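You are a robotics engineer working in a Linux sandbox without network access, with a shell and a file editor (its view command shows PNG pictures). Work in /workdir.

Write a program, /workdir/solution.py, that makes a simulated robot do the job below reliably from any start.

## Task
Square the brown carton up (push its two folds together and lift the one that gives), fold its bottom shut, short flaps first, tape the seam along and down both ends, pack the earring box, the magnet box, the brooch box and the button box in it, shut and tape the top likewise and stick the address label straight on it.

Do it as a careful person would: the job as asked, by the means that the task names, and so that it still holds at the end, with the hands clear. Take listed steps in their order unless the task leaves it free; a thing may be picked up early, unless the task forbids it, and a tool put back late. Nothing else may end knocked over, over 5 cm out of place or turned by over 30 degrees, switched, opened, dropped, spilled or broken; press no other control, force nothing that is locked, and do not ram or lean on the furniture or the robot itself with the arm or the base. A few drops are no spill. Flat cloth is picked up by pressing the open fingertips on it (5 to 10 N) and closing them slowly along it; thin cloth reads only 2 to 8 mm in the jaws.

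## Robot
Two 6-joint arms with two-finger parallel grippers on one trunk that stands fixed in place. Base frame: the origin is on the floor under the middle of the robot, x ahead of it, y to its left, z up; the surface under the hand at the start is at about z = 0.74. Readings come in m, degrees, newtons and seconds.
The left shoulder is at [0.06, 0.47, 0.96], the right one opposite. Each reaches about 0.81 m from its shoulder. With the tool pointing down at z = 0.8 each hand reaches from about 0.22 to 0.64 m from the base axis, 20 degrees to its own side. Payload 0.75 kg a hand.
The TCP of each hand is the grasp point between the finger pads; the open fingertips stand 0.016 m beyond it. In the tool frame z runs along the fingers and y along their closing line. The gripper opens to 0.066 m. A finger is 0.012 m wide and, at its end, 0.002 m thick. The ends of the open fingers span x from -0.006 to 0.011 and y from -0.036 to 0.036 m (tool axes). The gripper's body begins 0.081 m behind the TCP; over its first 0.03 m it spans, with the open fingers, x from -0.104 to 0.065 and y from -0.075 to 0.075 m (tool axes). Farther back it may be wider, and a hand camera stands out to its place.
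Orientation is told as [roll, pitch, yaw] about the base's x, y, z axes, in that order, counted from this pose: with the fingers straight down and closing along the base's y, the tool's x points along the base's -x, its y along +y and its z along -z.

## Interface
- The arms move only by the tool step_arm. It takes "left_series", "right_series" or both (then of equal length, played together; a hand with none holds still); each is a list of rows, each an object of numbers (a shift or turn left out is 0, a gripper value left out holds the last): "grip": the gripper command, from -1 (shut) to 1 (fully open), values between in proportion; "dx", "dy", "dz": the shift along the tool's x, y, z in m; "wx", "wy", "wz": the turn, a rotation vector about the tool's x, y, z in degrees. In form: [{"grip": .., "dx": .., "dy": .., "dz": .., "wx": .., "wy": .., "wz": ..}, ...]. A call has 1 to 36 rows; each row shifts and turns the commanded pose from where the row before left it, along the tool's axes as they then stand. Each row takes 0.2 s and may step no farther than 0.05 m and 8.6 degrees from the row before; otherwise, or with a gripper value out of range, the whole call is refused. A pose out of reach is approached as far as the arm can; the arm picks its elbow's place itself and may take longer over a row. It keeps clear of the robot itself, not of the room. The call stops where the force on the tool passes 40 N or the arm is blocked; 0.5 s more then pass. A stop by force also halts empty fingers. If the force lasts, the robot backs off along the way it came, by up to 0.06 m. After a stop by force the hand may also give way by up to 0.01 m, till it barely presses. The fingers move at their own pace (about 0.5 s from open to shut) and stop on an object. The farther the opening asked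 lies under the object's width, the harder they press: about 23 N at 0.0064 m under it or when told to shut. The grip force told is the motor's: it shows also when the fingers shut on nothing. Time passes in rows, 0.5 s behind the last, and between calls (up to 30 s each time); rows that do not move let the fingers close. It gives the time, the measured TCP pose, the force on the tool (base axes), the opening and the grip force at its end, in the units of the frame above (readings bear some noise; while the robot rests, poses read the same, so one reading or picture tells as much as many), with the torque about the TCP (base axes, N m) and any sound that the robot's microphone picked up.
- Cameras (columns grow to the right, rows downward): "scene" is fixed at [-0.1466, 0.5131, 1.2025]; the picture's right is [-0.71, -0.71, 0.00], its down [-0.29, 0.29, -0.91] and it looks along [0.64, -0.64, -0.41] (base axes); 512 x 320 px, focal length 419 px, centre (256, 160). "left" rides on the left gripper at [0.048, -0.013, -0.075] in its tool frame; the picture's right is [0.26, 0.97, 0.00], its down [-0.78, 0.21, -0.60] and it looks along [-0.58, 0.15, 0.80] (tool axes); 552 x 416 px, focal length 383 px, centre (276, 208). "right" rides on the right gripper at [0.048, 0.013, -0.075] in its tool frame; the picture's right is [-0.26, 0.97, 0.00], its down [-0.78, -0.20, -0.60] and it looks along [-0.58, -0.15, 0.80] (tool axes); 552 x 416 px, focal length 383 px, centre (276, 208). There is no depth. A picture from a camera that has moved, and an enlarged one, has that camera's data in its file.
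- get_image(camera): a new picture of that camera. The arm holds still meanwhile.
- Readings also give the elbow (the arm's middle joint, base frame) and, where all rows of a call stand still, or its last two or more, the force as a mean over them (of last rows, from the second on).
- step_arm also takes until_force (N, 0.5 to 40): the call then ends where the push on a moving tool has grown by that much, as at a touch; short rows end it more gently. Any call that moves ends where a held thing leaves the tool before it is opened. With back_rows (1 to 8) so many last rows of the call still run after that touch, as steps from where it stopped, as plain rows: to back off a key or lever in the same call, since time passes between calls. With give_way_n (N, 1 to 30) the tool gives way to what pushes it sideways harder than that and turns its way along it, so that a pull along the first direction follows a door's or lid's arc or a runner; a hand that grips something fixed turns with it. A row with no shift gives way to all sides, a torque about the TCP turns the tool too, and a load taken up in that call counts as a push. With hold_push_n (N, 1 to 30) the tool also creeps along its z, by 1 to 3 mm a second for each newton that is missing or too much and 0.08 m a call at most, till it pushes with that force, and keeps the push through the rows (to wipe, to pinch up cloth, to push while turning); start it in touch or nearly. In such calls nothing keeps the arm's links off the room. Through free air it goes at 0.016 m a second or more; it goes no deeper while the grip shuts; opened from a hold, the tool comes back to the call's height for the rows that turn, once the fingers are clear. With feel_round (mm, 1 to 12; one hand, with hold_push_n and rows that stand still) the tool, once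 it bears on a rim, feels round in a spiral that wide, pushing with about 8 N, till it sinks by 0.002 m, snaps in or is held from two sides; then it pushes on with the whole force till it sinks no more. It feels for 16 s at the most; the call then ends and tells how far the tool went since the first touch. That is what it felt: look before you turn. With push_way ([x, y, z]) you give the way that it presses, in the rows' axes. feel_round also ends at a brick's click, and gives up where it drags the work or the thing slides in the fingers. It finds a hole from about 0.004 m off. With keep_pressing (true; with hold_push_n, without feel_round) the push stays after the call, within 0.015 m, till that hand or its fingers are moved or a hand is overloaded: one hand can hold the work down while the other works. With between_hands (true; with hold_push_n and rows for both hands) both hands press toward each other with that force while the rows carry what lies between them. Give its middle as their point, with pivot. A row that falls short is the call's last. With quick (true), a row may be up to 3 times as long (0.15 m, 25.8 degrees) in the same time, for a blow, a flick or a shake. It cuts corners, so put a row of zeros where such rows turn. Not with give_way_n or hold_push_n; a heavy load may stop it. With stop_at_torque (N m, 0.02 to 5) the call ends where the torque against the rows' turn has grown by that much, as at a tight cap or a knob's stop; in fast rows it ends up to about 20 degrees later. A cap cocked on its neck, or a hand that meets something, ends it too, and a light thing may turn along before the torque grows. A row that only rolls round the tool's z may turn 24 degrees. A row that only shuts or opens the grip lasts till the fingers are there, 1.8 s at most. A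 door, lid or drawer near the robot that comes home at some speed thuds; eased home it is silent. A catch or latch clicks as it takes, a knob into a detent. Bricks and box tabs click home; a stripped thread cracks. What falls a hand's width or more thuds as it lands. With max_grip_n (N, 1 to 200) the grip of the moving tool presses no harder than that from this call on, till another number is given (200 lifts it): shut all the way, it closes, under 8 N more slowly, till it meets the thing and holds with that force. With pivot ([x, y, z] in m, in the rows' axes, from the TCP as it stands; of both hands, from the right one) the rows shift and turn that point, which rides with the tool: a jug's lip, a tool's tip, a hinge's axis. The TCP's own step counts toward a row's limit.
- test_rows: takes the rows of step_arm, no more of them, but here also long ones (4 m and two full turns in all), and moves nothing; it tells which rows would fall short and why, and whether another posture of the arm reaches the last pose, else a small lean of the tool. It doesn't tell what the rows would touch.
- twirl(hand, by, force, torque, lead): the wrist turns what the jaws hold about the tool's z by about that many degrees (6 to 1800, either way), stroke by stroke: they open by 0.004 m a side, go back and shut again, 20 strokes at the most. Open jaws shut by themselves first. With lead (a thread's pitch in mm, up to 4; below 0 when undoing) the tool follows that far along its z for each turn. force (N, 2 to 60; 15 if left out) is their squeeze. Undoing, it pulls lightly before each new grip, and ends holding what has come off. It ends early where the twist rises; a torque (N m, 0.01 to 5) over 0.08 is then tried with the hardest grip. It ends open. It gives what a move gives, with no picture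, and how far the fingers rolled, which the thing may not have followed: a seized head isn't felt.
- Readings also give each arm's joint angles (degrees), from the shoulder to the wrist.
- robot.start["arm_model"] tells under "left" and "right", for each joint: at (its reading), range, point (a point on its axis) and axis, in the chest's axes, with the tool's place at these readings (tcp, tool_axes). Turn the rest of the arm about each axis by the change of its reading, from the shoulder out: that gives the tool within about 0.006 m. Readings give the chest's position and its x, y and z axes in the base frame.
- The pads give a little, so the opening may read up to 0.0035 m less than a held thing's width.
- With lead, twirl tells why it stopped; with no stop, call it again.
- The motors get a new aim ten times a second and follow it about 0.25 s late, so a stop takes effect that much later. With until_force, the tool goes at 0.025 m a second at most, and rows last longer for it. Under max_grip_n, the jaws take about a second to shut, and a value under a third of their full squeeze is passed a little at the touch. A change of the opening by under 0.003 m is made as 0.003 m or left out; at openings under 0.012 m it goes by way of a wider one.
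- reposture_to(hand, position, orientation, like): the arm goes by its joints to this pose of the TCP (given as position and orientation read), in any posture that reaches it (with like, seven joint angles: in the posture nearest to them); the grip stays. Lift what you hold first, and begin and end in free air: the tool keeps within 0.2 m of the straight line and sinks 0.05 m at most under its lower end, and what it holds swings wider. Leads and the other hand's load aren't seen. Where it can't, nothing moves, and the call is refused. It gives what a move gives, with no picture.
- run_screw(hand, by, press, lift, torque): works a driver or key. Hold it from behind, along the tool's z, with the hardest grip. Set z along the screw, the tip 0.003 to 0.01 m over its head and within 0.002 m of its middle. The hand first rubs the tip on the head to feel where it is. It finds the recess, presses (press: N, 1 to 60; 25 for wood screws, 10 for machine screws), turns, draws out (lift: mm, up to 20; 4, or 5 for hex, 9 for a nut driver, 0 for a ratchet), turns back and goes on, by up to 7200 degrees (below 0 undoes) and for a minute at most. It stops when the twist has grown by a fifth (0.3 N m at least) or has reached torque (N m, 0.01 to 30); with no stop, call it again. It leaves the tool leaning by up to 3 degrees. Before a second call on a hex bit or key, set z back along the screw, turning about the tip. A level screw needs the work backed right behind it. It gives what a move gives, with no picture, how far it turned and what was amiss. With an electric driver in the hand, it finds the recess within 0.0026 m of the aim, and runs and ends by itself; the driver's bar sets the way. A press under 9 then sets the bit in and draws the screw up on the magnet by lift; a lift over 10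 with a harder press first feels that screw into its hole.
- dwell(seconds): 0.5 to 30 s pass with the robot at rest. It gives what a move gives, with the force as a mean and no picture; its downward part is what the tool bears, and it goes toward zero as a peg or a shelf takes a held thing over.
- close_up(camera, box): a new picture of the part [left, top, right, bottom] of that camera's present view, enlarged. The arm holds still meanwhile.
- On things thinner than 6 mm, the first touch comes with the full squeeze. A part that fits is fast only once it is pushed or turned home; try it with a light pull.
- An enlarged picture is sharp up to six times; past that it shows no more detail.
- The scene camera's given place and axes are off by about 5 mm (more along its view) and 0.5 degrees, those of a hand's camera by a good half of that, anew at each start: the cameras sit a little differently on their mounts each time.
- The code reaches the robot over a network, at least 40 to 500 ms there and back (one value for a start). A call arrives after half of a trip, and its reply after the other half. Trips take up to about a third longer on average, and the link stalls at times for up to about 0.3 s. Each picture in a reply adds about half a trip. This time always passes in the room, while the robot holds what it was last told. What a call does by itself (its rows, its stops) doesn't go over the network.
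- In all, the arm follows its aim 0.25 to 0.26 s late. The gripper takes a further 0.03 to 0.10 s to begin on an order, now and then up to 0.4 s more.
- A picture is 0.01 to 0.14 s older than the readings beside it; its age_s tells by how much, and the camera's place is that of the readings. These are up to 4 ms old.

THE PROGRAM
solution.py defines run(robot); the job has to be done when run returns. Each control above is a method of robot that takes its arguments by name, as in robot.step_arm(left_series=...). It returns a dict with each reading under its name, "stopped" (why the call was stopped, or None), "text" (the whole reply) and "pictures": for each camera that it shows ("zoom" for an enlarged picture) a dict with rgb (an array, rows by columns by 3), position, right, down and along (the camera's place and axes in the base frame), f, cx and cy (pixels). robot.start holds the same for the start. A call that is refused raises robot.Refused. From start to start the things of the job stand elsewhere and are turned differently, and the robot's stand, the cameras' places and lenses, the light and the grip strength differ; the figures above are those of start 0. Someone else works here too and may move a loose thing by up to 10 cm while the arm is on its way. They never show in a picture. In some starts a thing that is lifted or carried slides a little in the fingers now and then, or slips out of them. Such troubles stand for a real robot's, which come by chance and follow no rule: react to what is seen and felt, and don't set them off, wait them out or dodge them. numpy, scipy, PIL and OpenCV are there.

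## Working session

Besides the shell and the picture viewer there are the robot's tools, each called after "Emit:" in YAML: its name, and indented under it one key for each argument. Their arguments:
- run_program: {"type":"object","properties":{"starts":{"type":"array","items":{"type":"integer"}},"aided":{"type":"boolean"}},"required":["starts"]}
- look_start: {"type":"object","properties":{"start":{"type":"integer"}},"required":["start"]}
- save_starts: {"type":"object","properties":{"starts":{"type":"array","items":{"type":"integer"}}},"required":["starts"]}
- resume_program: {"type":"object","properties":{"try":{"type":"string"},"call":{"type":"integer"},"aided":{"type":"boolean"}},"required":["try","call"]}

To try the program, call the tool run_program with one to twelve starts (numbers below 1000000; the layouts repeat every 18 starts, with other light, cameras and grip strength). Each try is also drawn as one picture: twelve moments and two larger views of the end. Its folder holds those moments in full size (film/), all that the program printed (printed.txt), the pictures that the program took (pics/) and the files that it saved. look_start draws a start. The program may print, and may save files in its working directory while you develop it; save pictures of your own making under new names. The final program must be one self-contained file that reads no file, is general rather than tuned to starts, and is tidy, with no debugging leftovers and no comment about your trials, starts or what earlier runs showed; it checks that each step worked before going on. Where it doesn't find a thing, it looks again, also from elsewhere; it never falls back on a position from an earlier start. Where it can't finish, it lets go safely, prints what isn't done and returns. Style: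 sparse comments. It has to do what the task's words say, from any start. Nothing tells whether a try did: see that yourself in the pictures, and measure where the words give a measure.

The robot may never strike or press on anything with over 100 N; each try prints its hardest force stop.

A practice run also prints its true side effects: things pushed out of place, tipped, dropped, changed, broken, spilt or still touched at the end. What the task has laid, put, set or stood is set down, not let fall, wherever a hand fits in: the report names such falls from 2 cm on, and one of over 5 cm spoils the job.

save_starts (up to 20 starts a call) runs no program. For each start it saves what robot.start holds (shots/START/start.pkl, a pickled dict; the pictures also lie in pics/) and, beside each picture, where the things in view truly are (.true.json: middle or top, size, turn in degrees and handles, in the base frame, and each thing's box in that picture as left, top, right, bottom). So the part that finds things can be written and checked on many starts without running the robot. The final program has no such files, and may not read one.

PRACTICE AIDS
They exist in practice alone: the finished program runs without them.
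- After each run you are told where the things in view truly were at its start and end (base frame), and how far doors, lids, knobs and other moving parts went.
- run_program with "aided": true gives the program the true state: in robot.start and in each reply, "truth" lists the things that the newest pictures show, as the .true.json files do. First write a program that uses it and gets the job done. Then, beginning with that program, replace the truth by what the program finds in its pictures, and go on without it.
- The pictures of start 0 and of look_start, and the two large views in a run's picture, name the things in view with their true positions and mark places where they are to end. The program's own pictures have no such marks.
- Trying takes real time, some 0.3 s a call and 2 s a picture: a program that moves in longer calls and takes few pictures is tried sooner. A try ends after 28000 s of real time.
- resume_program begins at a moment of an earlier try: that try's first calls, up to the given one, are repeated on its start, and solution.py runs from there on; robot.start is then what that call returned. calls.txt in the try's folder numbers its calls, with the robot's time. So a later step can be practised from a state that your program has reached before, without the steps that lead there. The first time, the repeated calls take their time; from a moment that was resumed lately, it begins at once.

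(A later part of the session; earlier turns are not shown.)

```bash
cd /workdir; cat src/20_calib.py dev/h.py dev/x.py dev/build.py; cat solution.py
```

```text
# ---------------------------------------------------------------- calibration

def features(view):
    grey = cv2.cvtColor(view.rgb, cv2.COLOR_RGB2GRAY)
    grey = cv2.convertScaleAbs(grey, alpha=200.0 / max(np.percentile(grey, 98), 20))
    points, marks = cv2.SIFT_create(1500, contrastThreshold=0.012).detectAndCompute(grey, view.clear.astype(np.uint8))
    if marks is None:
        return np.zeros((0, 2)), np.zeros((0, 128), np.float32)
    return np.array([k.pt for k in points]) - 0.25, np.sqrt(marks / (marks.sum(1, keepdims=True) + 1e-9))


def link_features(views, found, slack):
    """Tracks of features that look alike and whose rays meet within slack (radians)."""
    rays = [v.rays(f[0]) for v, f in zip(views, found)]
    rays = [r / np.linalg.norm(r, axis=1, keepdims=True) for r in rays]
    links = []
    for i, a in enumerate(views):
        for j, b in enumerate(views[:i]):
            base = b.pose.p - a.pose.p
            if min(len(rays[i]), len(rays[j])) < 2 or norm(base) < 0.01:
                continue
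            cost = 2 - 2 * found[i][1] @ found[j][1].T
            planes = np.cross(base, rays[i])
            planes /= np.linalg.norm(planes, axis=1, keepdims=True)
            cost[np.abs(planes @ rays[j].T) > slack] = 4
            best = cost.argmin(1)
            two = np.partition(cost, 1, axis=1)
            own = np.arange(len(best))
            good = (two[:, 0] < 0.55 * np.minimum(two[:, 1], 0.45)) & (cost.argmin(0)[best] == own)
            own, best = own[good], best[good]
            if slack > 0.02:
                if len(own) < 10:
                    continue
                flat = lambda v, px: (px - v.centre) / v.f
                kept = cv2.findEssentialMat(flat(a, found[i][0][own]), flat(b, found[j][0][best]), np.eye(3),
                                            cv2.RANSAC, 0.999, 1.2 / a.f)[1]
                if kept is None or kept.sum() < 10:
                    continue
                own, best = own[kept[:, 0] > 0], best[kept[:, 0] > 0]
            links += [((i, int(m)), (j, int(n))) for m, n in zip(own, best)]
    groups = {}
    for a, b in links:
        ga, gb = groups.setdefault(a, {a[0]: a[1]}), groups.setdefault(b, {b[0]: b[1]})
        if ga is not gb and not ga.keys() & gb.keys():
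            ga.update(gb)
            groups.update({item: ga for item in gb.items()})
    points, sightings = [], []
    for group in {id(g): g for g in groups.values()}.values():
        across = [np.eye(3) - np.outer(rays[i][k], rays[i][k]) for i, k in group.items()]
        if np.linalg.eigvalsh(sum(across))[0] < 0.01:
            continue
        p = np.linalg.solve(sum(across), sum(Q @ views[i].pose.p for Q, i in zip(across, group)))
        if TABLE - 0.08 < p[2] < 1.1 and 0.2 < p[0] < 1.0:
            sightings += [(i, len(points), *found[i][0][k]) for i, k in group.items()]
            points.append(p)
    return np.array(points), np.array(sightings)


def adjust(rig, views, points, sightings, blur):
    """Bundle adjustment of the joint offsets, the camera mounts and the scene camera."""
    which, point, pixels = sightings[:, 0].astype(int), sightings[:, 1].astype(int), sightings[:, 2:]
    focal = np.array([v.f for v in views])[which, None]
    centre = np.array([v.centre for v in views])[which]
    spread = np.r_[np.tile([1.0, 1.0, 1.0, 3.0, 3.0, 4.0] + [0.004] * 3 + [0.25] * 3, 2), [0.007] * 3, [0.5] * 3]
    scene_told = Camera(rig.robot.start['pictures']['scene']).pose

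    def state():
        parts = [np.r_[a.offset, a.mount.p, rotvec(a.mount.R)] for a in rig.arms.values()]
        d = scene_told.inv @ rig.scene.pose
        return np.r_[parts[0], parts[1], d.p, rotvec(d.R)]

    def apply(x):
        for arm, v in zip(rig.arms.values(), x[:24].reshape(2, 12)):
            arm.offset, arm.mount = v[:6].copy(), Pose(v[6:9], turn(v[9:]))
        rig.scene.pose = scene_told @ Pose(x[24:27], turn(x[27:]))
        for v in views:
            v.pose = rig.scene.pose if v.name == 'scene' else rig.arms[v.name].true_camera(v.told, v.read_q)

    x = state()
    for step in range(24):
        apply(x)
        moves = np.zeros((len(views), 6, 30))
        for v, m in zip(views, moves):
            first = {'left': 6, 'right': 18, 'scene': 24}[v.name]
            m[:3, first:first + 3], m[3:, first + 3:first + 6] = v.pose.R, np.radians(v.pose.R)
            if v.name != 'scene':
                arm = rig.arms[v.name]
                _, directions, pivots = arm.chain(v.read_q + arm.offset)
                m[:, first - 6:first] = np.radians(np.c_[np.cross(directions, v.pose.p - pivots), directions].T)
        R = np.array([v.pose.R for v in views])[which]
        d = points[point] - np.array([v.pose.p for v in views])[which]
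        local = np.einsum('nji,nj->ni', R, d)
        depth = np.maximum(local[:, 2:], 0.02)
        error = centre + focal * local[:, :2] / depth - pixels
        miss = np.linalg.norm(error, axis=1)
        scale = max(0.6, blur * 0.75 ** step)
        weight = (local[:, 2] > 0.03) / (1 + (miss / scale / 2) ** 2) / scale
        lens = np.zeros((len(d), 2, 3))
        lens[:, 0, 0] = lens[:, 1, 1] = 1
        lens[:, :, 2] = -local[:, :2] / depth
        by_point = np.einsum('nij,nkj->nik', lens * (focal / depth * weight[:, None])[:, :, None], R)
        by_rig = np.concatenate([-by_point, np.cross(by_point, d[:, None, :])], 2) @ moves[which]
        V = np.tile(np.eye(3) * 100.0, (len(points), 1, 1))
        W, g = np.zeros((len(points), 30, 3)), np.zeros((len(points), 3))
        r = error * weight[:, None]
        np.add.at(V, point, by_point.transpose(0, 2, 1) @ by_point)
        np.add.at(W, point, by_rig.transpose(0, 2, 1) @ by_point)
        np.add.at(g, point, np.einsum('nij,ni->nj', by_point, r))
        Vi = np.linalg.inv(V)
        J = by_rig.reshape(-1, 30)
        trust = 0.25
        H = trust * (J.T @ J - np.einsum('pik,pjk->ij', W @ Vi, W)) + np.diag(spread ** -2.0)
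        b = trust * (J.T @ r.ravel() - np.einsum('pik,pk->i', W @ Vi, g)) + x / spread ** 2
        dx = -np.linalg.solve(H, b)
        points = points - np.einsum('pij,pj->pi', Vi, g + dx @ W)
        x = x + dx
    apply(x)
    return points, miss, np.linalg.inv(H)


def calibrate(rig, views):
    """Returns the landmarks, how many sightings agree per view, and the uncertainty."""
    found = [features(v) for v in views]
    for slack, blur in ((0.17, 25.0), (0.012, 3.0), (0.005, 1.0)):
        points, sightings = link_features(views, found, slack)
        if len(points) < 30:
            raise Trouble('too little is seen to calibrate the arms')
        points, miss, covariance = adjust(rig, views, points, sightings, blur)
    good = sightings[miss < 1.2].astype(int)
    for arm in rig.arms.values():
        arm.rebase()
    return points[np.bincount(good[:, 1], minlength=len(points)) >= 3], np.bincount(good[:, 0], minlength=len(views)), covariance


SURVEY = {
    'left': [(-61, -18, 122, 22, 26, -78), (-60, -20, 142, 44, 29, -71), (-29, 29, 57, -16, 93, 16),
             (-27, 39, 61, -40, 102, 28), (-1, 31, 76, -54, 108, 58), (10, 11, 122, -57, 77, 19),
             (-39, -12, 125, -71, 22, -26), (-47, -7, 130, -17, 22, 39), (4, -18, 152, -77, 49, 75)],
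    'right': [(24, 25, 75, 39, 87, 20), (-9, 16, 86, 63, 102, 3), (-44, -27, 119, 44, 80, -61),
              (-34, -16, 128, 38, 83, -90), (24, -33, 151, 73, 23, -38), (51, 7, 93, 5, 71, -30),
              (46, 7, 75, -18, 97, -38), (60, 16, 59, -18, 108, 41), (67, -23, 126, -45, 38, 125)]}


def survey(rig):
    """Looks over the table from many postures and calibrates on what is seen."""
    for hand, arm in rig.arms.items():
        rig.reposture(hand, arm.inverse(Pose((0.33, 0.2 * arm.side, 1.07), DOWN), vec(0, 0, 90, 0, 90, 0)))
    views = []
    for left, right in zip(SURVEY['left'], SURVEY['right']):
        rig.swing(left=vec(*left), right=vec(*right), rest=2)
        views += [rig.look(h) for h in HANDS]
    views.append(rig.look('scene'))
    return views, calibrate(rig, views)
import sys, os, pickle, json, time, builtins, subprocess
sys.dont_write_bytecode = True
import glob, types
m = types.ModuleType('m'); sys.modules['m'] = m
_src = ''.join(open(f).read() for f in sorted(glob.glob('/workdir/src/*.py')))
import linecache; linecache.cache['m.py'] = (len(_src), None, _src.splitlines(True), 'm.py')
exec(compile(_src, 'm.py', 'exec'), m.__dict__)
from m import *
np.set_printoptions(precision=4, suppress=True, linewidth=200)
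INRUN = '/runs/' in os.getcwd()
_log = open('log.txt', 'w') if INRUN else None
def print(*a, **k): builtins.print(*a, **k, file=_log, flush=True)
m.print = print
_call = Rig.call
def call(s, name, **k):
    r = _call(s, name, **k); s.n = getattr(s, 'n', 0) + 1; note(s, r)
    if INRUN and name == 'step_arm' and not r.get('stopped'):
        with open('lag.txt', 'a') as f:
            for h, a in s.arms.items():
                if h + '_series' in k: f.write(' '.join(map(str, np.round(np.r_[s.n, a.side, a.inverse(a.command, a.read_q), a.read_q, a.force, r[h + '_torque'], a.drift], 3))) + '\n')
    if r.get('stopped'): print('   STOP', s.n, r['stopped'][:150])
    extra = [l for l in r['text'].split('\n') if not l.startswith(('clock', 'left_', 'right_', 'left joints', 'right joints', 'chest', 'stops so far', 'taken', 'stopped')) and 'times; it has' not in l]
    if extra: print('   TEXT', s.n, extra)
    return r
Rig.call = call
_look = Rig.look
def look(s, name, box=None):
    v = _look(s, name, box); v.truth = {k: t for k, t in s.truth.items() if t['n'] == s.n}; v.n = s.n
    if INRUN:
        os.makedirs('v', exist_ok=True); pickle.dump(v, open(f'v/{s.n:03d}_{name}.pkl', 'wb'))
    return v
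Rig.look = look
def note(s, r):
    if not hasattr(s, 'truth'): s.truth = {}
    for t in r.get('truth') or []: s.truth[t['name'].replace('brown carton ', '')] = dict(t, n=getattr(s, 'n', 0))
def show(s, *hs):
    for h in hs or HANDS:
        a = s.arms[h]; T = a.now
        print(f"#{s.n} {h[0]} {np.round(T.p, 3)} err {np.round((T.p - a.goal.p) * 1000, 1)} {np.round(rotvec(T.R @ a.goal.R.T), 1)} F {np.round(a.force)} gap {a.gap} q {np.round(a.read_q).astype(int)}")
def state(s, tag=''):
    T = s.truth; c = T.get('brown carton')
    out = f"   {tag}#{s.n} carton {c['centre']} yaw {c['yaw']} tilt {c['tilt']}{'' if c['n'] == s.n else ' OLD'} " if c else f'   {tag}'
    for n, t in sorted(T.items(), key=lambda kv: kv[0].split()[1:] + kv[0].split()[:1]):
        if 'now' in t and t['n'] == s.n: out += ''.join(w[0] for w in n.split()[:2]) + f"={t['now']:.0f} "
    print(out)
def zoom_at(s, p, half):
    c = s.scene; u, v = c.project(p); r = c.f * half / ((p - c.pose.p) @ c.pose.R[:, 2])
    return s.look('scene', [max(0, u - 1.6 * r), max(0, v - r), min(512, u + 1.6 * r), min(320, v + r)])
class Stub: pass
def mark(s, name, **extra):
    rb = s.robot; s.robot = Stub(); s.robot.start = getattr(s, 'start0', None)
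    s.extra = dict(getattr(s, 'extra', {}), **extra)
    pickle.dump(s, open(f'/workdir/ck/{name}.pkl', 'wb')); pickle.dump(s, open(f'ck_{name}.pkl', 'wb')); s.robot = rb
    print('MARK', name, 'call', s.n, os.path.basename(os.getcwd()))
def begin(robot, name=None):
    if name:
        s = pickle.load(open(name if '/' in name else f'/workdir/ck/{name}.pkl', 'rb')); s.robot = robot
    else:
        s = Rig(robot); s.n = 0; s.start0 = robot.start; s.extra = {}; note(s, robot.start)
    return s
def fresh():
    st = pickle.load(open('/workdir/shots/0/start.pkl', 'rb')); rb = Stub(); rb.start = st
    return Rig(rb)
def last(k=1): return subprocess.getoutput(f'/workdir/dev/L {k}')
def views(run=None):
    run = run or last()
    if '/' not in run: run = '/workdir/runs/' + run
    return {int(os.path.basename(f).split('_')[0]): pickle.load(open(f, 'rb')) for f in sorted(glob.glob(run + '/v/*.pkl'))}
def sheet(ims, cols=3, scale=1.0, out='/workdir/tmp/m.png', labels=None):
    from PIL import Image, ImageDraw
    L = []
    for i, a in enumerate(ims):
        lab = labels[i] if labels else ''
        if hasattr(a, 'rgb'): lab = lab or f'{getattr(a, "n", "")} {getattr(a, "name", "")}'; a = a.rgb
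        im = Image.fromarray(a).convert('RGB'); im = im.resize((int(im.width * scale), int(im.height * scale)), Image.LANCZOS)
        ImageDraw.Draw(im).text((3, 3), lab, fill=(255, 255, 0)); L.append(im)
    w = max(i.width for i in L); rows = [L[i:i + cols] for i in range(0, len(L), cols)]; hs = [max(i.height for i in r) for r in rows]
    W = Image.new('RGB', (w * min(cols, len(L)), sum(hs)))
    for j, r in enumerate(rows):
        for i, im in enumerate(r): W.paste(im, (i * w, sum(hs[:j])))
    W.save(out)
def up(v, k):
    w = Stub(); w.rgb = cv2.resize(cv2.convertScaleAbs(v.rgb, alpha=1.25), None, fx=k, fy=k, interpolation=cv2.INTER_CUBIC); w.v = v; w.k = k; w.n = getattr(v, 'n', ''); w.name = getattr(v, 'name', '')
    return w
def line(w, P, col=(255, 0, 0), closed=False):
    P = np.asarray(P)
    if (((P - w.v.pose.p) @ w.v.pose.R[:, 2]) < 0.005).any(): return
    uv = (w.v.project(P) + 0.5) * w.k - 0.5
    cv2.polylines(w.rgb, [np.round(np.clip(uv, -9000, 9000) * 16).astype(np.int32)], closed, col, 1, cv2.LINE_AA, 4)
def cuboid(w, T, lo, hi, col=(255, 0, 0)):
    for z in (lo[2], hi[2]): line(w, T @ np.array([[lo[0], lo[1], z], [hi[0], lo[1], z], [hi[0], hi[1], z], [lo[0], hi[1], z]]), col, True)
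    for x in (lo[0], hi[0]):
        for y in (lo[1], hi[1]): line(w, T @ np.array([[x, y, lo[2]], [x, y, hi[2]]]), col)
def tpose(t): return Pose(t['centre'], turn(Z * t['yaw']))
def cam_mount(g, hand):
    a0 = Pose(g.start0[hand + '_position'], rpy(*g.start0[hand + '_orientation']))
    return a0.inv @ Camera(g.start0['pictures'][hand]).pose @ g.arms[hand].mount
def shot(g, hand, p, half):
    a = g.arms[hand]; v = Camera(g.start0['pictures'][hand]); v.pose = a.now @ cam_mount(g, hand)
    c = v.project(p); r = v.f * half / norm(p - v.pose.p)
    return g.look(hand, [max(0, c[0] - 1.33 * r), max(0, c[1] - r), min(552, c[0] + 1.33 * r), min(416, c[1] + r)])
def gaze(g, hand, R, at, dist):
    """tool pose with axes R whose camera sees `at` between the fingertips"""
    M = cam_mount(g, hand); d = unit(vec(-0.012, 0, 0.016) - M.p)
    return Pose(at - R @ (M.p + d * dist), R)
def rect(v, T, z, x0, x1, y0, y1, res=0.0005, grid=0.02):
    xs = np.arange(x0, x1, res); ys = np.arange(y1, y0, -res)
    P = np.stack([*np.meshgrid(xs, ys), np.full((len(ys), len(xs)), z)], -1)
    uv = v.project(T @ P).astype(np.float32)
    im = cv2.remap(cv2.convertScaleAbs(v.rgb, alpha=1.25), uv[..., 0], uv[..., 1], cv2.INTER_LINEAR)
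    if grid:
        for x in np.arange(np.ceil(x0 / grid), x1 / grid) * grid:
            c = int(round((x - x0) / res)); im[::3, min(c, im.shape[1] - 1)] = (0, 255, 255); cv2.putText(im, f'{x*1000:.0f}', (c + 1, 9), 0, 0.3, (255, 255, 0))
        for y in np.arange(np.ceil(y0 / grid), y1 / grid) * grid:
            c = int(round((y1 - y) / res)); im[min(c, im.shape[0] - 1), ::3] = (0, 255, 255); cv2.putText(im, f'{y*1000:.0f}', (0, c - 1), 0, 0.3, (255, 255, 0))
    return im
DRY = bool(os.environ.get('DRY'))
if DRY:
    _play = Rig.play
    def play(s, tracks, **k):
        for h, t in tracks.items():
            a = s.arms[h]; Q = np.array([a.q] + t); mg = [a.margin(q) for q in Q]; i = int(np.argmin(mg))
            jump = np.abs(np.diff(Q, axis=0)).max()
            flag = mg[i] < 3 or jump > 14 or np.abs(Q[:, 4]).min() < 8
            if flag or os.environ['DRY'] == '2': builtins.print(f"#{s.n + 1} {h[0]} n={len(t)} end {np.round(Q[-1]).astype(int)} margin {mg[i]:.0f} at {np.round(Q[i]).astype(int)} jump {jump:.0f} q5min {np.abs(Q[:, 4]).min():.0f} {'<<<' if flag else ''}")
        return _play(s, tracks, **k)
    Rig.play = play
    def call(s, name, **k):
        s.n += 1
        for a in s.arms.values(): a.read_q = a.q - a.offset; a.read = a.forward(a.read_q)
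        return dict(s.reading, stopped=None, text='', pictures={n: s.start0['pictures'][k.get('camera', 'scene')] for n in ('left', 'right', 'scene', 'zoom')})
    Rig.call = call
    _rep = Rig.reposture
    def mark(s, name, **k): pass
    def show(*a): pass
    def state(*a): pass
from h import *
def clasp(B, w, squeeze, tau=35, half=0.1085):
    """hands on the two end walls of box frame B (x = long axis, left hand at -x)"""
    u = B.R[:, 0]; t = np.radians(tau); out = {}
    for h, s in (('left', 1), ('right', -1)):
        z = s * u * np.cos(t) + w * np.sin(t); x = w * np.cos(t) - s * u * np.sin(t)
        R = np.stack([x, np.cross(z, x), z], 1)
        out[h] = Pose(B.p - s * u * (half - squeeze) - R @ vec(-0.003, 0, 0.016), R)
    return out
def carry(g, path, w, sq=0.005, tau=35, peek=None):
    B = path[0]; far = clasp(B, w, -0.03, tau); on = clasp(B, w, sq, tau)
    enter(g, **{h: [far[h] + Z * 0.12, far[h]] + [P @ B.inv @ on[h] for P in path] for h in HANDS})
    g.move(**far, grip=1, rest=1); g.settle(*HANDS)
    g.move(**on, step=0.008, rest=1); show(g)
    rel = {h: B.inv @ on[h] for h in HANDS}
    for to in path[1:]:
        n = max(1, int(max(B.apart(to)[0] / 0.02, B.apart(to)[1] / 5)))
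        g.move(**{h: [B.toward(to, (k + 1) / n) @ rel[h] for k in range(n)] for h in HANDS}, step=0.02, rest=1); B = to
        if peek: peek(B)
    off = {h: B @ path[0].inv @ far[h] for h in HANDS}
    g.move(**off, step=0.008); g.move(**{h: off[h] + Z * 0.1 + B.R[:, 0] * (-0.02 if h == 'left' else 0.02) for h in HANDS})
def branch(arm, poses):
    best = None
    for flip in (0, 1):
        q = arm.inverse(poses[0], vec(0, 0, 0, 0, 90, 0)); q[3:] = wrap(q[3:])
        if flip: q[3:] = wrap(q[3:] + 180); q[4] = -wrap(q[4] - 180)
        first, worst, at = q, 99, poses[0]
        for to in poses:
            n = max(1, int(max(at.apart(to)[0] / 0.02, at.apart(to)[1] / 5)))
            for k in range(n):
                q = arm.inverse(at.toward(to, (k + 1) / n), q); worst = min(worst, arm.margin(q), abs(q[4]) + 0)
            at = to
        if best is None or worst > best[0]: best = worst, first
    return best
def enter(g, **ways):
    for h, poses in ways.items():
        m_, q = branch(g.arms[h], poses); print('enter', h, round(m_), np.round(q))
        if q[4] * g.arms[h].q[4] < 0: g.reposture(h, q)
        else: g.swing(**{h: q})
ROLLER = vec(0.134, -0.056, 0)
HOLD = Pose((-0.0525, -0.019, -0.0065), turn(Y * -53) @ turn(Z * 180) @ DOWN)
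def use(p, E, d):
    a = np.radians(E); x = -d * np.cos(a) - Z * np.sin(a); z = np.cross(Z, d); R = np.stack([x, np.cross(z, x), z], 1)
    return Pose(p - R @ ROLLER, R) @ HOLD
def gun(g, tag=''):
    t = g.truth['red tape gun']; G = g.right.now @ HOLD.inv
    print('  ', tag, t['centre'], t['yaw'], t['tilt'], t['handles'], 'pred', G.p, G @ vec(-0.094, -0.017, 0), 'roller', G @ ROLLER, [k for k in g.truth if 'tape' in k and 'gun' not in k])
def eye(g, hand, at, frm, roll=0):
    """tool pose that puts the hand camera at frm with `at` in the clear upper part of the picture"""
    M = cam_mount(g, hand); z = unit(at - frm); x = unit(np.cross(z, Z)); R = np.stack([x, np.cross(z, x), z], 1) @ turn(Z * roll)
    return Pose(frm, R) @ M.inv
def watch(g, hand, at, frm):
    a = g.arms[hand]; best = None
    for roll in range(0, 360, 15):
        T = eye(g, hand, at, frm, roll); q = a.inverse(T, a.q); m_ = min(a.margin(q), 15) - 0.02 * np.abs(q - a.q).max()
        if best is None or m_ > best[0]: best = m_, q, roll, T
    print('watch', best[:3], best[3].p); g.swing(**{hand: best[1]}, rest=2)
def upright(v):
    d = -Z @ v.pose.R; a = np.degrees(np.arctan2(d[0], d[1])); h, w = v.rgb.shape[:2]
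    return cv2.warpAffine(v.rgb, cv2.getRotationMatrix2D((w / 2, h / 2), -a, 1), (w, h))
import glob,sys
src=''.join(open(f).read() for f in sorted(glob.glob('/workdir/src/*.py')))
open('/workdir/dev/m.py','w').write(src)
if len(sys.argv)>1: open('/workdir/solution.py','w').write(src)
import sys; sys.path.insert(0, '/workdir/dev')
from x import *
def run(robot):
    g = begin(robot)
    for hand, arm in g.arms.items():
        g.reposture(hand, arm.inverse(Pose((0.33, 0.2 * arm.side, 1.07), DOWN), vec(0, 0, 90, 0, 90, 0)))
    V = []
    for left, right in zip(SURVEY['left'], SURVEY['right']):
        g.swing(left=vec(*left), right=vec(*right), rest=2)
        V += [g.look(h) for h in HANDS]
    V.append(g.look('scene'))
    mark(g, 'raw_' + os.path.basename(os.getcwd()).split('start')[1], views=V)
```

```bash
cd /workdir; ls runs; ls runs/019*; for r in 019 021 027; do echo "== $r"; cat runs/${r}*/solution.py; cat runs/${r}*/log.txt | cut -c1-170 | head -50; done
```

```text
002_start1
003_start0
004_start2
005_start1
006_start1
007_start1
007_start3
008_start9
009_start12
009_start7
010_start1
011_start1
012_start1
013_start1
014_start1
015_start1
016_start1
017_start1
018_start1
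019_start1
020_start1
021_start1
022_start1
023_start1
024_start1
025_start1
026_start1
027_start1
028_start1
029_start1
030_start1
031_start1
032_start1
033_start1
034_start1
035_start1
036_start1
037_start1
038_start1
039_start1
040_start1
041_start1
042_start1
043_start1
044_start1
calls.txt
ck_sq0.pkl
ck_sq1.pkl
film
film.png
log.txt
pics
printed.txt
solution.py
v
== 019
import sys; sys.path.insert(0, '/workdir/dev')
from h import *
def run(robot):
    g = begin(robot, 'cal1')
    C = Pose((0.426, -0.021, TABLE + 0.003), turn(Z * -97)); u, v = C.R[:, 0], C.R[:, 1]
    t = np.radians(27); RL = axes(v * np.sin(t) - Z * np.cos(t), v)
    tipL = vec(0.003, -0.002, 0.016)
    def L(p): return Pose(p - RL @ tipL, RL)
    def tilt(t): t = np.radians(t); return axes(-u * np.sin(t) - Z * np.cos(t), -u)
    tipR = vec(0.003, -0.034, 0.016)
    def Rr(p, t=42): return Pose(p - tilt(t) @ tipR, tilt(t))
    V = -0.02; U = -0.01
    def rep():
        print(f'#{g.n} tips', np.round(C.inv @ (g.left.now @ tipL) * 1000, 1), np.round(C.inv @ (g.right.now @ tipR) * 1000, 1), 'F', g.left.force, g.right.force)
    g.move(left=L(C @ vec(U, -0.131, 0.12)), right=Rr(C @ vec(0.275, V, 0.12)), grip=dict(left=-1, right=1))
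    g.move(left=L(C @ vec(U, -0.131, 0.02)), right=Rr(C @ vec(0.275, V, 0.02)), rest=1); rep()
    g.move(left=L(C @ vec(U, -0.131, 0.003)), right=Rr(C @ vec(0.27, V, 0.002)), rest=1); rep()
    g.move(left=L(C @ vec(U, -0.116, 0.003)), step=0.005, rest=1); rep(); g.look('left'); state(g)
    g.move(left=L(C @ vec(U, -0.115, -0.005)), step=0.005, rest=1); rep(); g.look('left'); state(g)
    g.move(right=Rr(C @ vec(0.25, V, 0.002)), step=0.005, rest=1); rep()
    mark(g, 'sq0')
    def arc(a, rad=0.142): r = np.radians(a); return Rr(C @ vec(0.108 + rad * np.cos(r), V, 0.002 + rad * np.sin(r)), min(42 + a * 0.3, 65))
    at = 0
    for top in (25, 45, 65):
        g.move(right=[arc(a) for a in range(at + 5, top + 1, 5)], step=0.01, rest=1); rep()
        zoom_at(g, C @ vec(0.07, 0, 0.05), 0.16); state(g, 'held ')
        at = max(0, top - 45)
        g.move(right=[arc(a) for a in range(top - 5, at - 1, -5)], step=0.01, rest=1); rep()
        zoom_at(g, C @ vec(0.07, 0, 0.05), 0.16); state(g, 'free ')
    mark(g, 'sq1')
#33 tips [  -7.9 -130.6   23.3] [275.4 -20.2  20.1] F [ 2.5 -3.5  3.5] [ 2.3 -0.8  5. ]
#34 tips [  -9.6 -131.5    4.4] [270.3 -21.1   1.8] F [-2.4  6.6  3.9] [-6.7 -2.1  5.9]
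#35 tips [  -8.3 -116.2    4.1] [270.1 -20.5   1.7] F [-6.5 12.2  4.4] [-5.8 -2.2  5.4]
   #36 carton [0.433, -0.025, 0.742] yaw -98.0 tilt 0 fb=-0 lb=0 bt=0 ft=0 lt=0 bw=178 lw=2 
#37 tips [  -5.3 -112.6    3.7] [269.9 -20.    1.7] F [-5.1  9.9 11.2] [-4.7 -2.5  4.4]
   #38 carton [0.436, -0.027, 0.742] yaw -98.0 tilt 0 fb=-0 lb=0 bt=0 ft=0 lt=0 bw=178 lw=2 
#39 tips [  -5.6 -111.6    3.6] [253.7 -19.7   0.5] F [-5.8 10.5 12. ] [-5.6 -6.9  3.7]
MARK sq0 call 39 019_start1
#40 tips [  -5.3 -110.9    3.7] [239.6 -21.3  57.1] F [-4.2  7.9 10.4] [  4.2   0.5 -10. ]
   held #41 carton [0.438, -0.025, 0.747] yaw -96.0 tilt 2 bb=0 fb=-0 lb=0 rb=-0 bt=0 rt=-0 bw=156 lw=24 rw=24 
#42 tips [  -5.1 -110.7    3.6] [249.3 -21.3   1.4] F [-3.1  7.6 10.6] [-7.9 -3.7  5.7]
   free #43 carton [0.438, -0.025, 0.742] yaw -96.0 tilt 0 bb=0 fb=-0 lb=0 bt=0 ft=0 lt=0 bw=173 lw=7 
#44 tips [  -5.1 -109.4    3.8] [214.9 -18.6  93.5] F [-2.8  8.1 11.5] [  2.5  -6.1 -12.5]
   held #45 carton [0.44, -0.024, 0.743] yaw -96.0 tilt 0 bb=0 fb=-0 lb=0 rb=-0 bt=0 rt=-0 bw=138 lw=42 rw=42 
#46 tips [  -5.  -109.6    3.5] [249.3 -19.3   1.9] F [-2.9  5.  11. ] [-7.5 -2.6  4.3]
   free #47 carton [0.439, -0.025, 0.742] yaw -96.0 tilt 0 bb=0 fb=-0 lb=0 rb=-0 bt=0 ft=0 lt=0 bw=165 lw=15 
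#48 tips [  -7.3 -100.5   12.4] [192.8   0.9 117.6] F [-2.9 16.7 20.1] [ -0.8 -27.1  -4.3]
   held #49 carton [0.45, -0.009, 0.762] yaw -89.0 tilt 6 bb=1 fb=-6 lb=2 rb=1 bt=0 rt=-0 bw=142 lw=38 rw=38 
#50 tips [  -4.9 -108.     3.5] [241.6 -19.3  51.1] F [-0.7  4.   7.8] [1.2 1.3 3.6]
   free #51 carton [0.442, -0.021, 0.742] yaw -94.0 tilt 0 bb=1 fb=-0 lb=2 rb=0 bt=0 rt=-0 bw=157 lw=23 rw=23 
MARK sq1 call 51 019_start1
== 021
import sys; sys.path.insert(0, '/workdir/dev')
from h import *
def run(robot):
    g = begin(robot, 'sq1_019')
    C = Pose((0.442, -0.021, TABLE + 0.003), turn(Z * -94)); u, v = C.R[:, 0], C.R[:, 1]
    def left(t):
        t = np.radians(t); RL = axes(turn(Z * 5) @ u * np.sin(t) - Z * np.cos(t), turn(Z * 5) @ v)
        return axes(RL[:, 2], -RL[:, 1]) if RL[2, 0] > 0 else RL
    tipL = vec(0.009, 0, 0.016)
    def L(p, t=42): return Pose(p - left(t) @ tipL, left(t))
    def tilt(t): t = np.radians(t); return axes(-u * np.sin(t) - Z * np.cos(t), -u)
    tipR = vec(0.003, -0.034, 0.016)
    def Rr(p, t=42): return Pose(p - tilt(t) @ tipR, tilt(t))
    V = -0.025
    def rep():
        print(f'#{g.n} tips', np.round(C.inv @ (g.left.now @ tipL) * 1000, 1), np.round(C.inv @ (g.right.now @ tipR) * 1000, 1), 'F', g.left.force, g.right.force)
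    g.move(left=[g.left.goal + vec(-0.005, 0, 0.012), g.left.goal + vec(-0.02, 0.03, 0.12), L(C @ vec(-0.14, -0.06, 0.12)), L(C @ vec(-0.122, V, 0.03)), L(C @ vec(-0.116, V, 0.004))], rest=1); rep()
    g.move(right=[Rr(C @ vec(0.29, V, 0.04), 30), Rr(C @ vec(0.32, V, 0.07), 20)])
    g.move(left=[L(C @ vec(-0.065, V, 0.004))], rest=1); rep()
    zoom_at(g, C @ vec(0.07, 0, 0.05), 0.16); state(g)
    c = g.truth['brown carton']; C = Pose((*c['centre'][:2], TABLE + 0.003), turn(Z * c['yaw'])); u, v = C.R[:, 0], C.R[:, 1]
    g.move(left=L(C @ vec(-0.115, V, -0.002), 50), rest=1); rep()
    def arc(a, pre=0.008):
        r = np.radians(a); fold = vec(0.105 + 0.154 * np.cos(r), V, 0.004 + 0.154 * np.sin(r)); d = unit(fold - vec(-0.105, V, 0))
        return Rr(C @ (fold - pre * d + vec(-0.004, 0, -0.015)), 20)
    g.move(right=[arc(15, -0.02), arc(15, 0.005)], rest=1); rep()
    mark(g, 'sq2a')
    at = 15
    for top in (40, 65, 90, 105):
        g.move(right=[arc(a) for a in range(at + 5, top + 1, 5)], step=0.015, rest=1); rep()
        zoom_at(g, C @ vec(0.07, 0, 0.07), 0.16); state(g, 'held ')
        if top == 90: g.call('dwell', seconds=20)
        at = max(15, top - 55)
        g.move(right=[arc(a, 0.004) for a in range(top - 5, at - 1, -5)], step=0.015, rest=1); rep()
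        zoom_at(g, C @ vec(0.07, 0, 0.07), 0.16); state(g, 'free ')
    mark(g, 'sq2')
#52 tips [-114.9  -26.5    4.7] [242.  -48.8  50.3] F [-6.9  5.9  5.5] [0.1 0.9 3.9]
#54 tips [-65.2 -25.3   5.4] [320.4 -24.2  68.3] F [-8.8  9.2  5.8] [ 0.1 -0.3 -7.1]
   #55 carton [0.44, -0.061, 0.742] yaw -93.0 tilt 0 bb=1 fb=0 lb=1 rb=0 lt=0 rt=-0 bw=165 lw=15 rw=15 
#56 tips [-112.2  -23.6    1. ] [279.6 -29.3  69. ] F [ 2.4 -3.6  4.1] [ 1.6 -0.7 -6.9]
#57 tips [-113.6  -22.4    0.9] [248.  -21.3  28.8] F [ 2.  -1.1  6. ] [-8.8 -7.6  4.7]
MARK sq2a call 57 021_start1
#58 tips [-114.8  -21.9    0.8] [214.6 -23.6  83.3] F [0.7 0.6 6.6] [-0.3 -3.8 -7.3]
   held #59 carton [0.442, -0.056, 0.742] yaw -94.0 tilt 0 bb=1 lb=1 rb=0 bt=0 lt=0 rt=-0 bw=139 lw=41 rw=41 
#60 tips [-114.8  -21.9    0.8] [244.3 -23.3  29.7] F [ 0.9 -1.1  6.6] [2.1 0.4 4.5]
   free #61 carton [0.442, -0.056, 0.742] yaw -94.0 tilt 0 bb=1 fb=0 lb=1 rb=0 bt=0 rt=-0 bw=164 lw=16 rw=16 
#62 tips [-115.   -21.9    0.8] [160.4 -21.7 127.6] F [0.4 1.6 7.8] [-8.9 -8.1 -0.6]
   held #63 carton [0.443, -0.058, 0.746] yaw -93.0 tilt 2 bb=1 lb=1 rb=0 bt=0 lt=0 rt=-0 bw=115 lw=65 rw=65 
#64 tips [-115.   -21.9    0.8] [245.4 -24.1  29.5] F [2.7 1.1 6.5] [2.1 0.5 4.7]
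   free #65 carton [0.443, -0.056, 0.742] yaw -93.0 tilt 0 bb=1 fb=0 lb=1 rb=0 bt=0 rt=-0 bw=162 lw=18 rw=18 
#66 tips [-116.1  -21.1    0.8] [ 94.4 -22.7 140.5] F [1.1 2.  7.4] [-9.9 -9.1 -0.3]
   held #67 carton [0.444, -0.06, 0.746] yaw -93.0 tilt 2 bb=1 fb=0 lb=1 rb=0 lt=0 rt=-0 bw=84 lw=96 rw=96 
#69 tips [-114.9  -22.1    0.7] [223.5 -25.3  77.1] F [0.  0.8 6.9] [2.1 1.1 4. ]
   free #70 carton [0.444, -0.058, 0.742] yaw -93.0 tilt 0 bb=1 fb=0 lb=1 rb=0 bt=0 rt=-0 bw=142 lw=38 rw=38 
#71 tips [-121.9  -15.1    1.1] [ 73.8 -13.2 130.8] F [-0.6 11.1  7.4] [-10.8 -24.1  -1.1]
   held #72 carton [0.453, -0.059, 0.742] yaw -91.0 tilt 0 bb=1 lb=1 rb=0 bt=0 lt=0 rt=-0 bw=73 lw=107 rw=107 
#73 tips [-116.8  -19.1    2.5] [195.6 -25.  103.2] F [0.8 3.1 7.8] [11.7  6.  -3.4]
   free #74 carton [0.45, -0.06, 0.757] yaw -93.0 tilt 8 fb=1 lb=1 rb=0 ft=0 lt=0 rt=-0 bw=83 lw=97 rw=97 
MARK sq2 call 74 021_start1
== 027
import sys; sys.path.insert(0, '/workdir/dev')
from h import *
def run(robot):
    g = begin(robot, 'sq2a_021')
    C = Pose((0.442, -0.056, TABLE + 0.003), turn(Z * -94)); u, v = C.R[:, 0], C.R[:, 1]
    def tilt(t): t = np.radians(t); return axes(-u * np.sin(t) - Z * np.cos(t), -u)
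    V = -0.025
    def fold(a): r = np.radians(a); return vec(0.107 + 0.152 * np.cos(r), V, 0.005 + 0.15 * np.sin(r))
    def outer(p, t, gap): return Pose(C @ p - tilt(t) @ vec(0.003, -gap / 2, 0.016), tilt(t))
    def inner(p, t, gap): return Pose(C @ p - tilt(t) @ vec(0.003, gap / 2, 0.016), tilt(t))
    def rep(tag):
        show(g, 'right'); zoom_at(g, C @ vec(0.0, 0, 0.07), 0.16); state(g, tag)
    def arc(a, pre=0.006):
        f = fold(a); d = unit(f - vec(-0.105, V, 0))
        return outer(f - pre * d + vec(-0.006, 0, -0.015), 28, 0.045)
    g.move(right=[arc(a) for a in range(15, 81, 5)], step=0.015, grip=0.045 / 0.033 - 1, rest=1); rep('80 ')
    P = lambda a, pre: inner(fold(a) + vec(-0.046 + max(a - 95, 0) * 0.0005, 0, -pre), 28, 0.045)
    g.move(right=[P(83, 0.006)], step=0.005, rest=1); rep('press ')
    g.move(left=[g.left.goal + vec(0, 0.05, 0.03), g.left.goal + vec(-0.03, 0.2, 0.2)]); rep('alone ')
    at = 85
    for top in (125, 135, 145):
        g.move(right=[P(a, 0.006) for a in range(at, top + 1, 5)], step=0.015, rest=1); rep('held ')
        at = top - 55
        g.move(right=[P(a, 0.004) for a in range(top, at - 1, -5)], step=0.015, rest=1); rep('back ')
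    g.move(right=g.right.goal + vec(0, -0.01, 0.05)); rep('free ')
    mark(g, 'sq4')
#58 r [ 0.415 -0.166  0.904] err [ 2.7 -1.6  2.2] [ 0.  -0.4 -0.5] F [-9. -7.  2.] gap 0.0468 q [ 30  17 103  35  46  18]
   80 #59 carton [0.444, -0.058, 0.743] yaw -93.0 tilt 0 bb=1 fb=0 lb=1 rb=0 lt=0 rt=-0 bw=95 lw=85 rw=85 
#60 r [ 0.415 -0.16   0.903] err [2.8 0.7 8.2] [ 0.8 -0.5 -0.4] F [-6. -6.  9.] gap 0.0464 q [ 31  17 103  36  45  18]
   press #61 carton [0.444, -0.058, 0.742] yaw -93.0 tilt 0 bb=1 fb=0 lb=1 rb=0 lt=0 rt=-0 bw=92 lw=88 rw=88 
#62 r [ 0.415 -0.159  0.903] err [2.8 1.6 8.4] [ 0.7 -0.7 -0.4] F [-5. -5. 10.] gap 0.0464 q [ 31  18 103  36  45  18]
   alone #63 carton [0.444, -0.058, 0.742] yaw -93.0 tilt 0 bb=1 fb=0 rb=0 bt=0 ft=0 rt=-0 bw=92 lw=88 rw=88 
#64 r [ 0.421 -0.07   0.873] err [2.5 0.9 4.6] [ 0.2 -0.3 -0.3] F [-9. -9.  4.] gap 0.0449 q [40 30 88 32 43 30]
   held #65 carton [0.445, -0.048, 0.742] yaw -94.0 tilt 0 bb=1 fb=0 rb=0 bt=0 ft=0 rt=-0 bw=52 lw=128 rw=128 
#66 r [ 0.411 -0.189  0.9  ] err [ 1.   5.  11.8] [ 1.3 -0.9  0.3] F [4. 3. 9.] gap 0.0456 q [ 27  15 108  38  45  11]
   back #67 carton [0.443, -0.05, 0.742] yaw -94.0 tilt 0 bb=1 fb=0 rb=0 bt=0 ft=0 rt=-0 bw=100 lw=80 rw=80 
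#68 r [ 0.423 -0.055  0.862] err [ 3.4  0.1 10. ] [ 0.6 -0.7 -0.2] F [ -9. -10.   8.] gap 0.0449 q [41 33 86 32 42 30]
   held #69 carton [0.446, -0.045, 0.742] yaw -94.0 tilt 0 bb=1 fb=0 rb=0 bt=0 ft=0 rt=-0 bw=45 lw=135 rw=135 
#70 r [ 0.413 -0.166  0.903] err [0.9 3.3 7.7] [ 1.  -0.7 -0.1] F [8. 6. 4.] gap 0.0456 q [ 30  17 104  36  45  16]
   back #71 carton [0.444, -0.048, 0.742] yaw -94.0 tilt 0 bb=1 fb=0 rb=0 bt=0 ft=0 rt=-0 bw=90 lw=90 rw=90 
#72 r [ 0.43  -0.039  0.861] err [ 9.4  4.  29. ] [ 2.7 -1.7 -1.2] F [-12. -16.  22.] gap 0.0445 q [42 35 83 33 40 30]
   held #73 carton [0.453, -0.027, 0.742] yaw -94.0 tilt 0 bb=1 fb=0 rb=0 bt=0 ft=0 rt=-0 bw=45 lw=135 rw=135 
#74 r [ 0.416 -0.141  0.901] err [1.8 2.1 3.7] [ 0.6 -0.  -0. ] F [10.  7. -1.] gap 0.0452 q [33 20 99 35 46 21]
   back #75 carton [0.445, -0.046, 0.742] yaw -93.0 tilt 0 bb=1 fb=0 rb=0 bt=0 ft=0 rt=-0 bw=80 lw=100 rw=100 
#76 r [ 0.415 -0.152  0.944] err [ 0.7  0.8 -3.3] [-0.1  0.1 -0.4] F [ 0.  1. -7.] gap 0.0449 q [32 15 97 31 52 25]
   free #77 carton [0.445, -0.046, 0.742] yaw -93.0 tilt 0 bb=1 fb=0 lb=1 rb=0 bt=0 rt=-0 bw=91 lw=89 rw=89 
MARK sq4 call 77 027_start1
```

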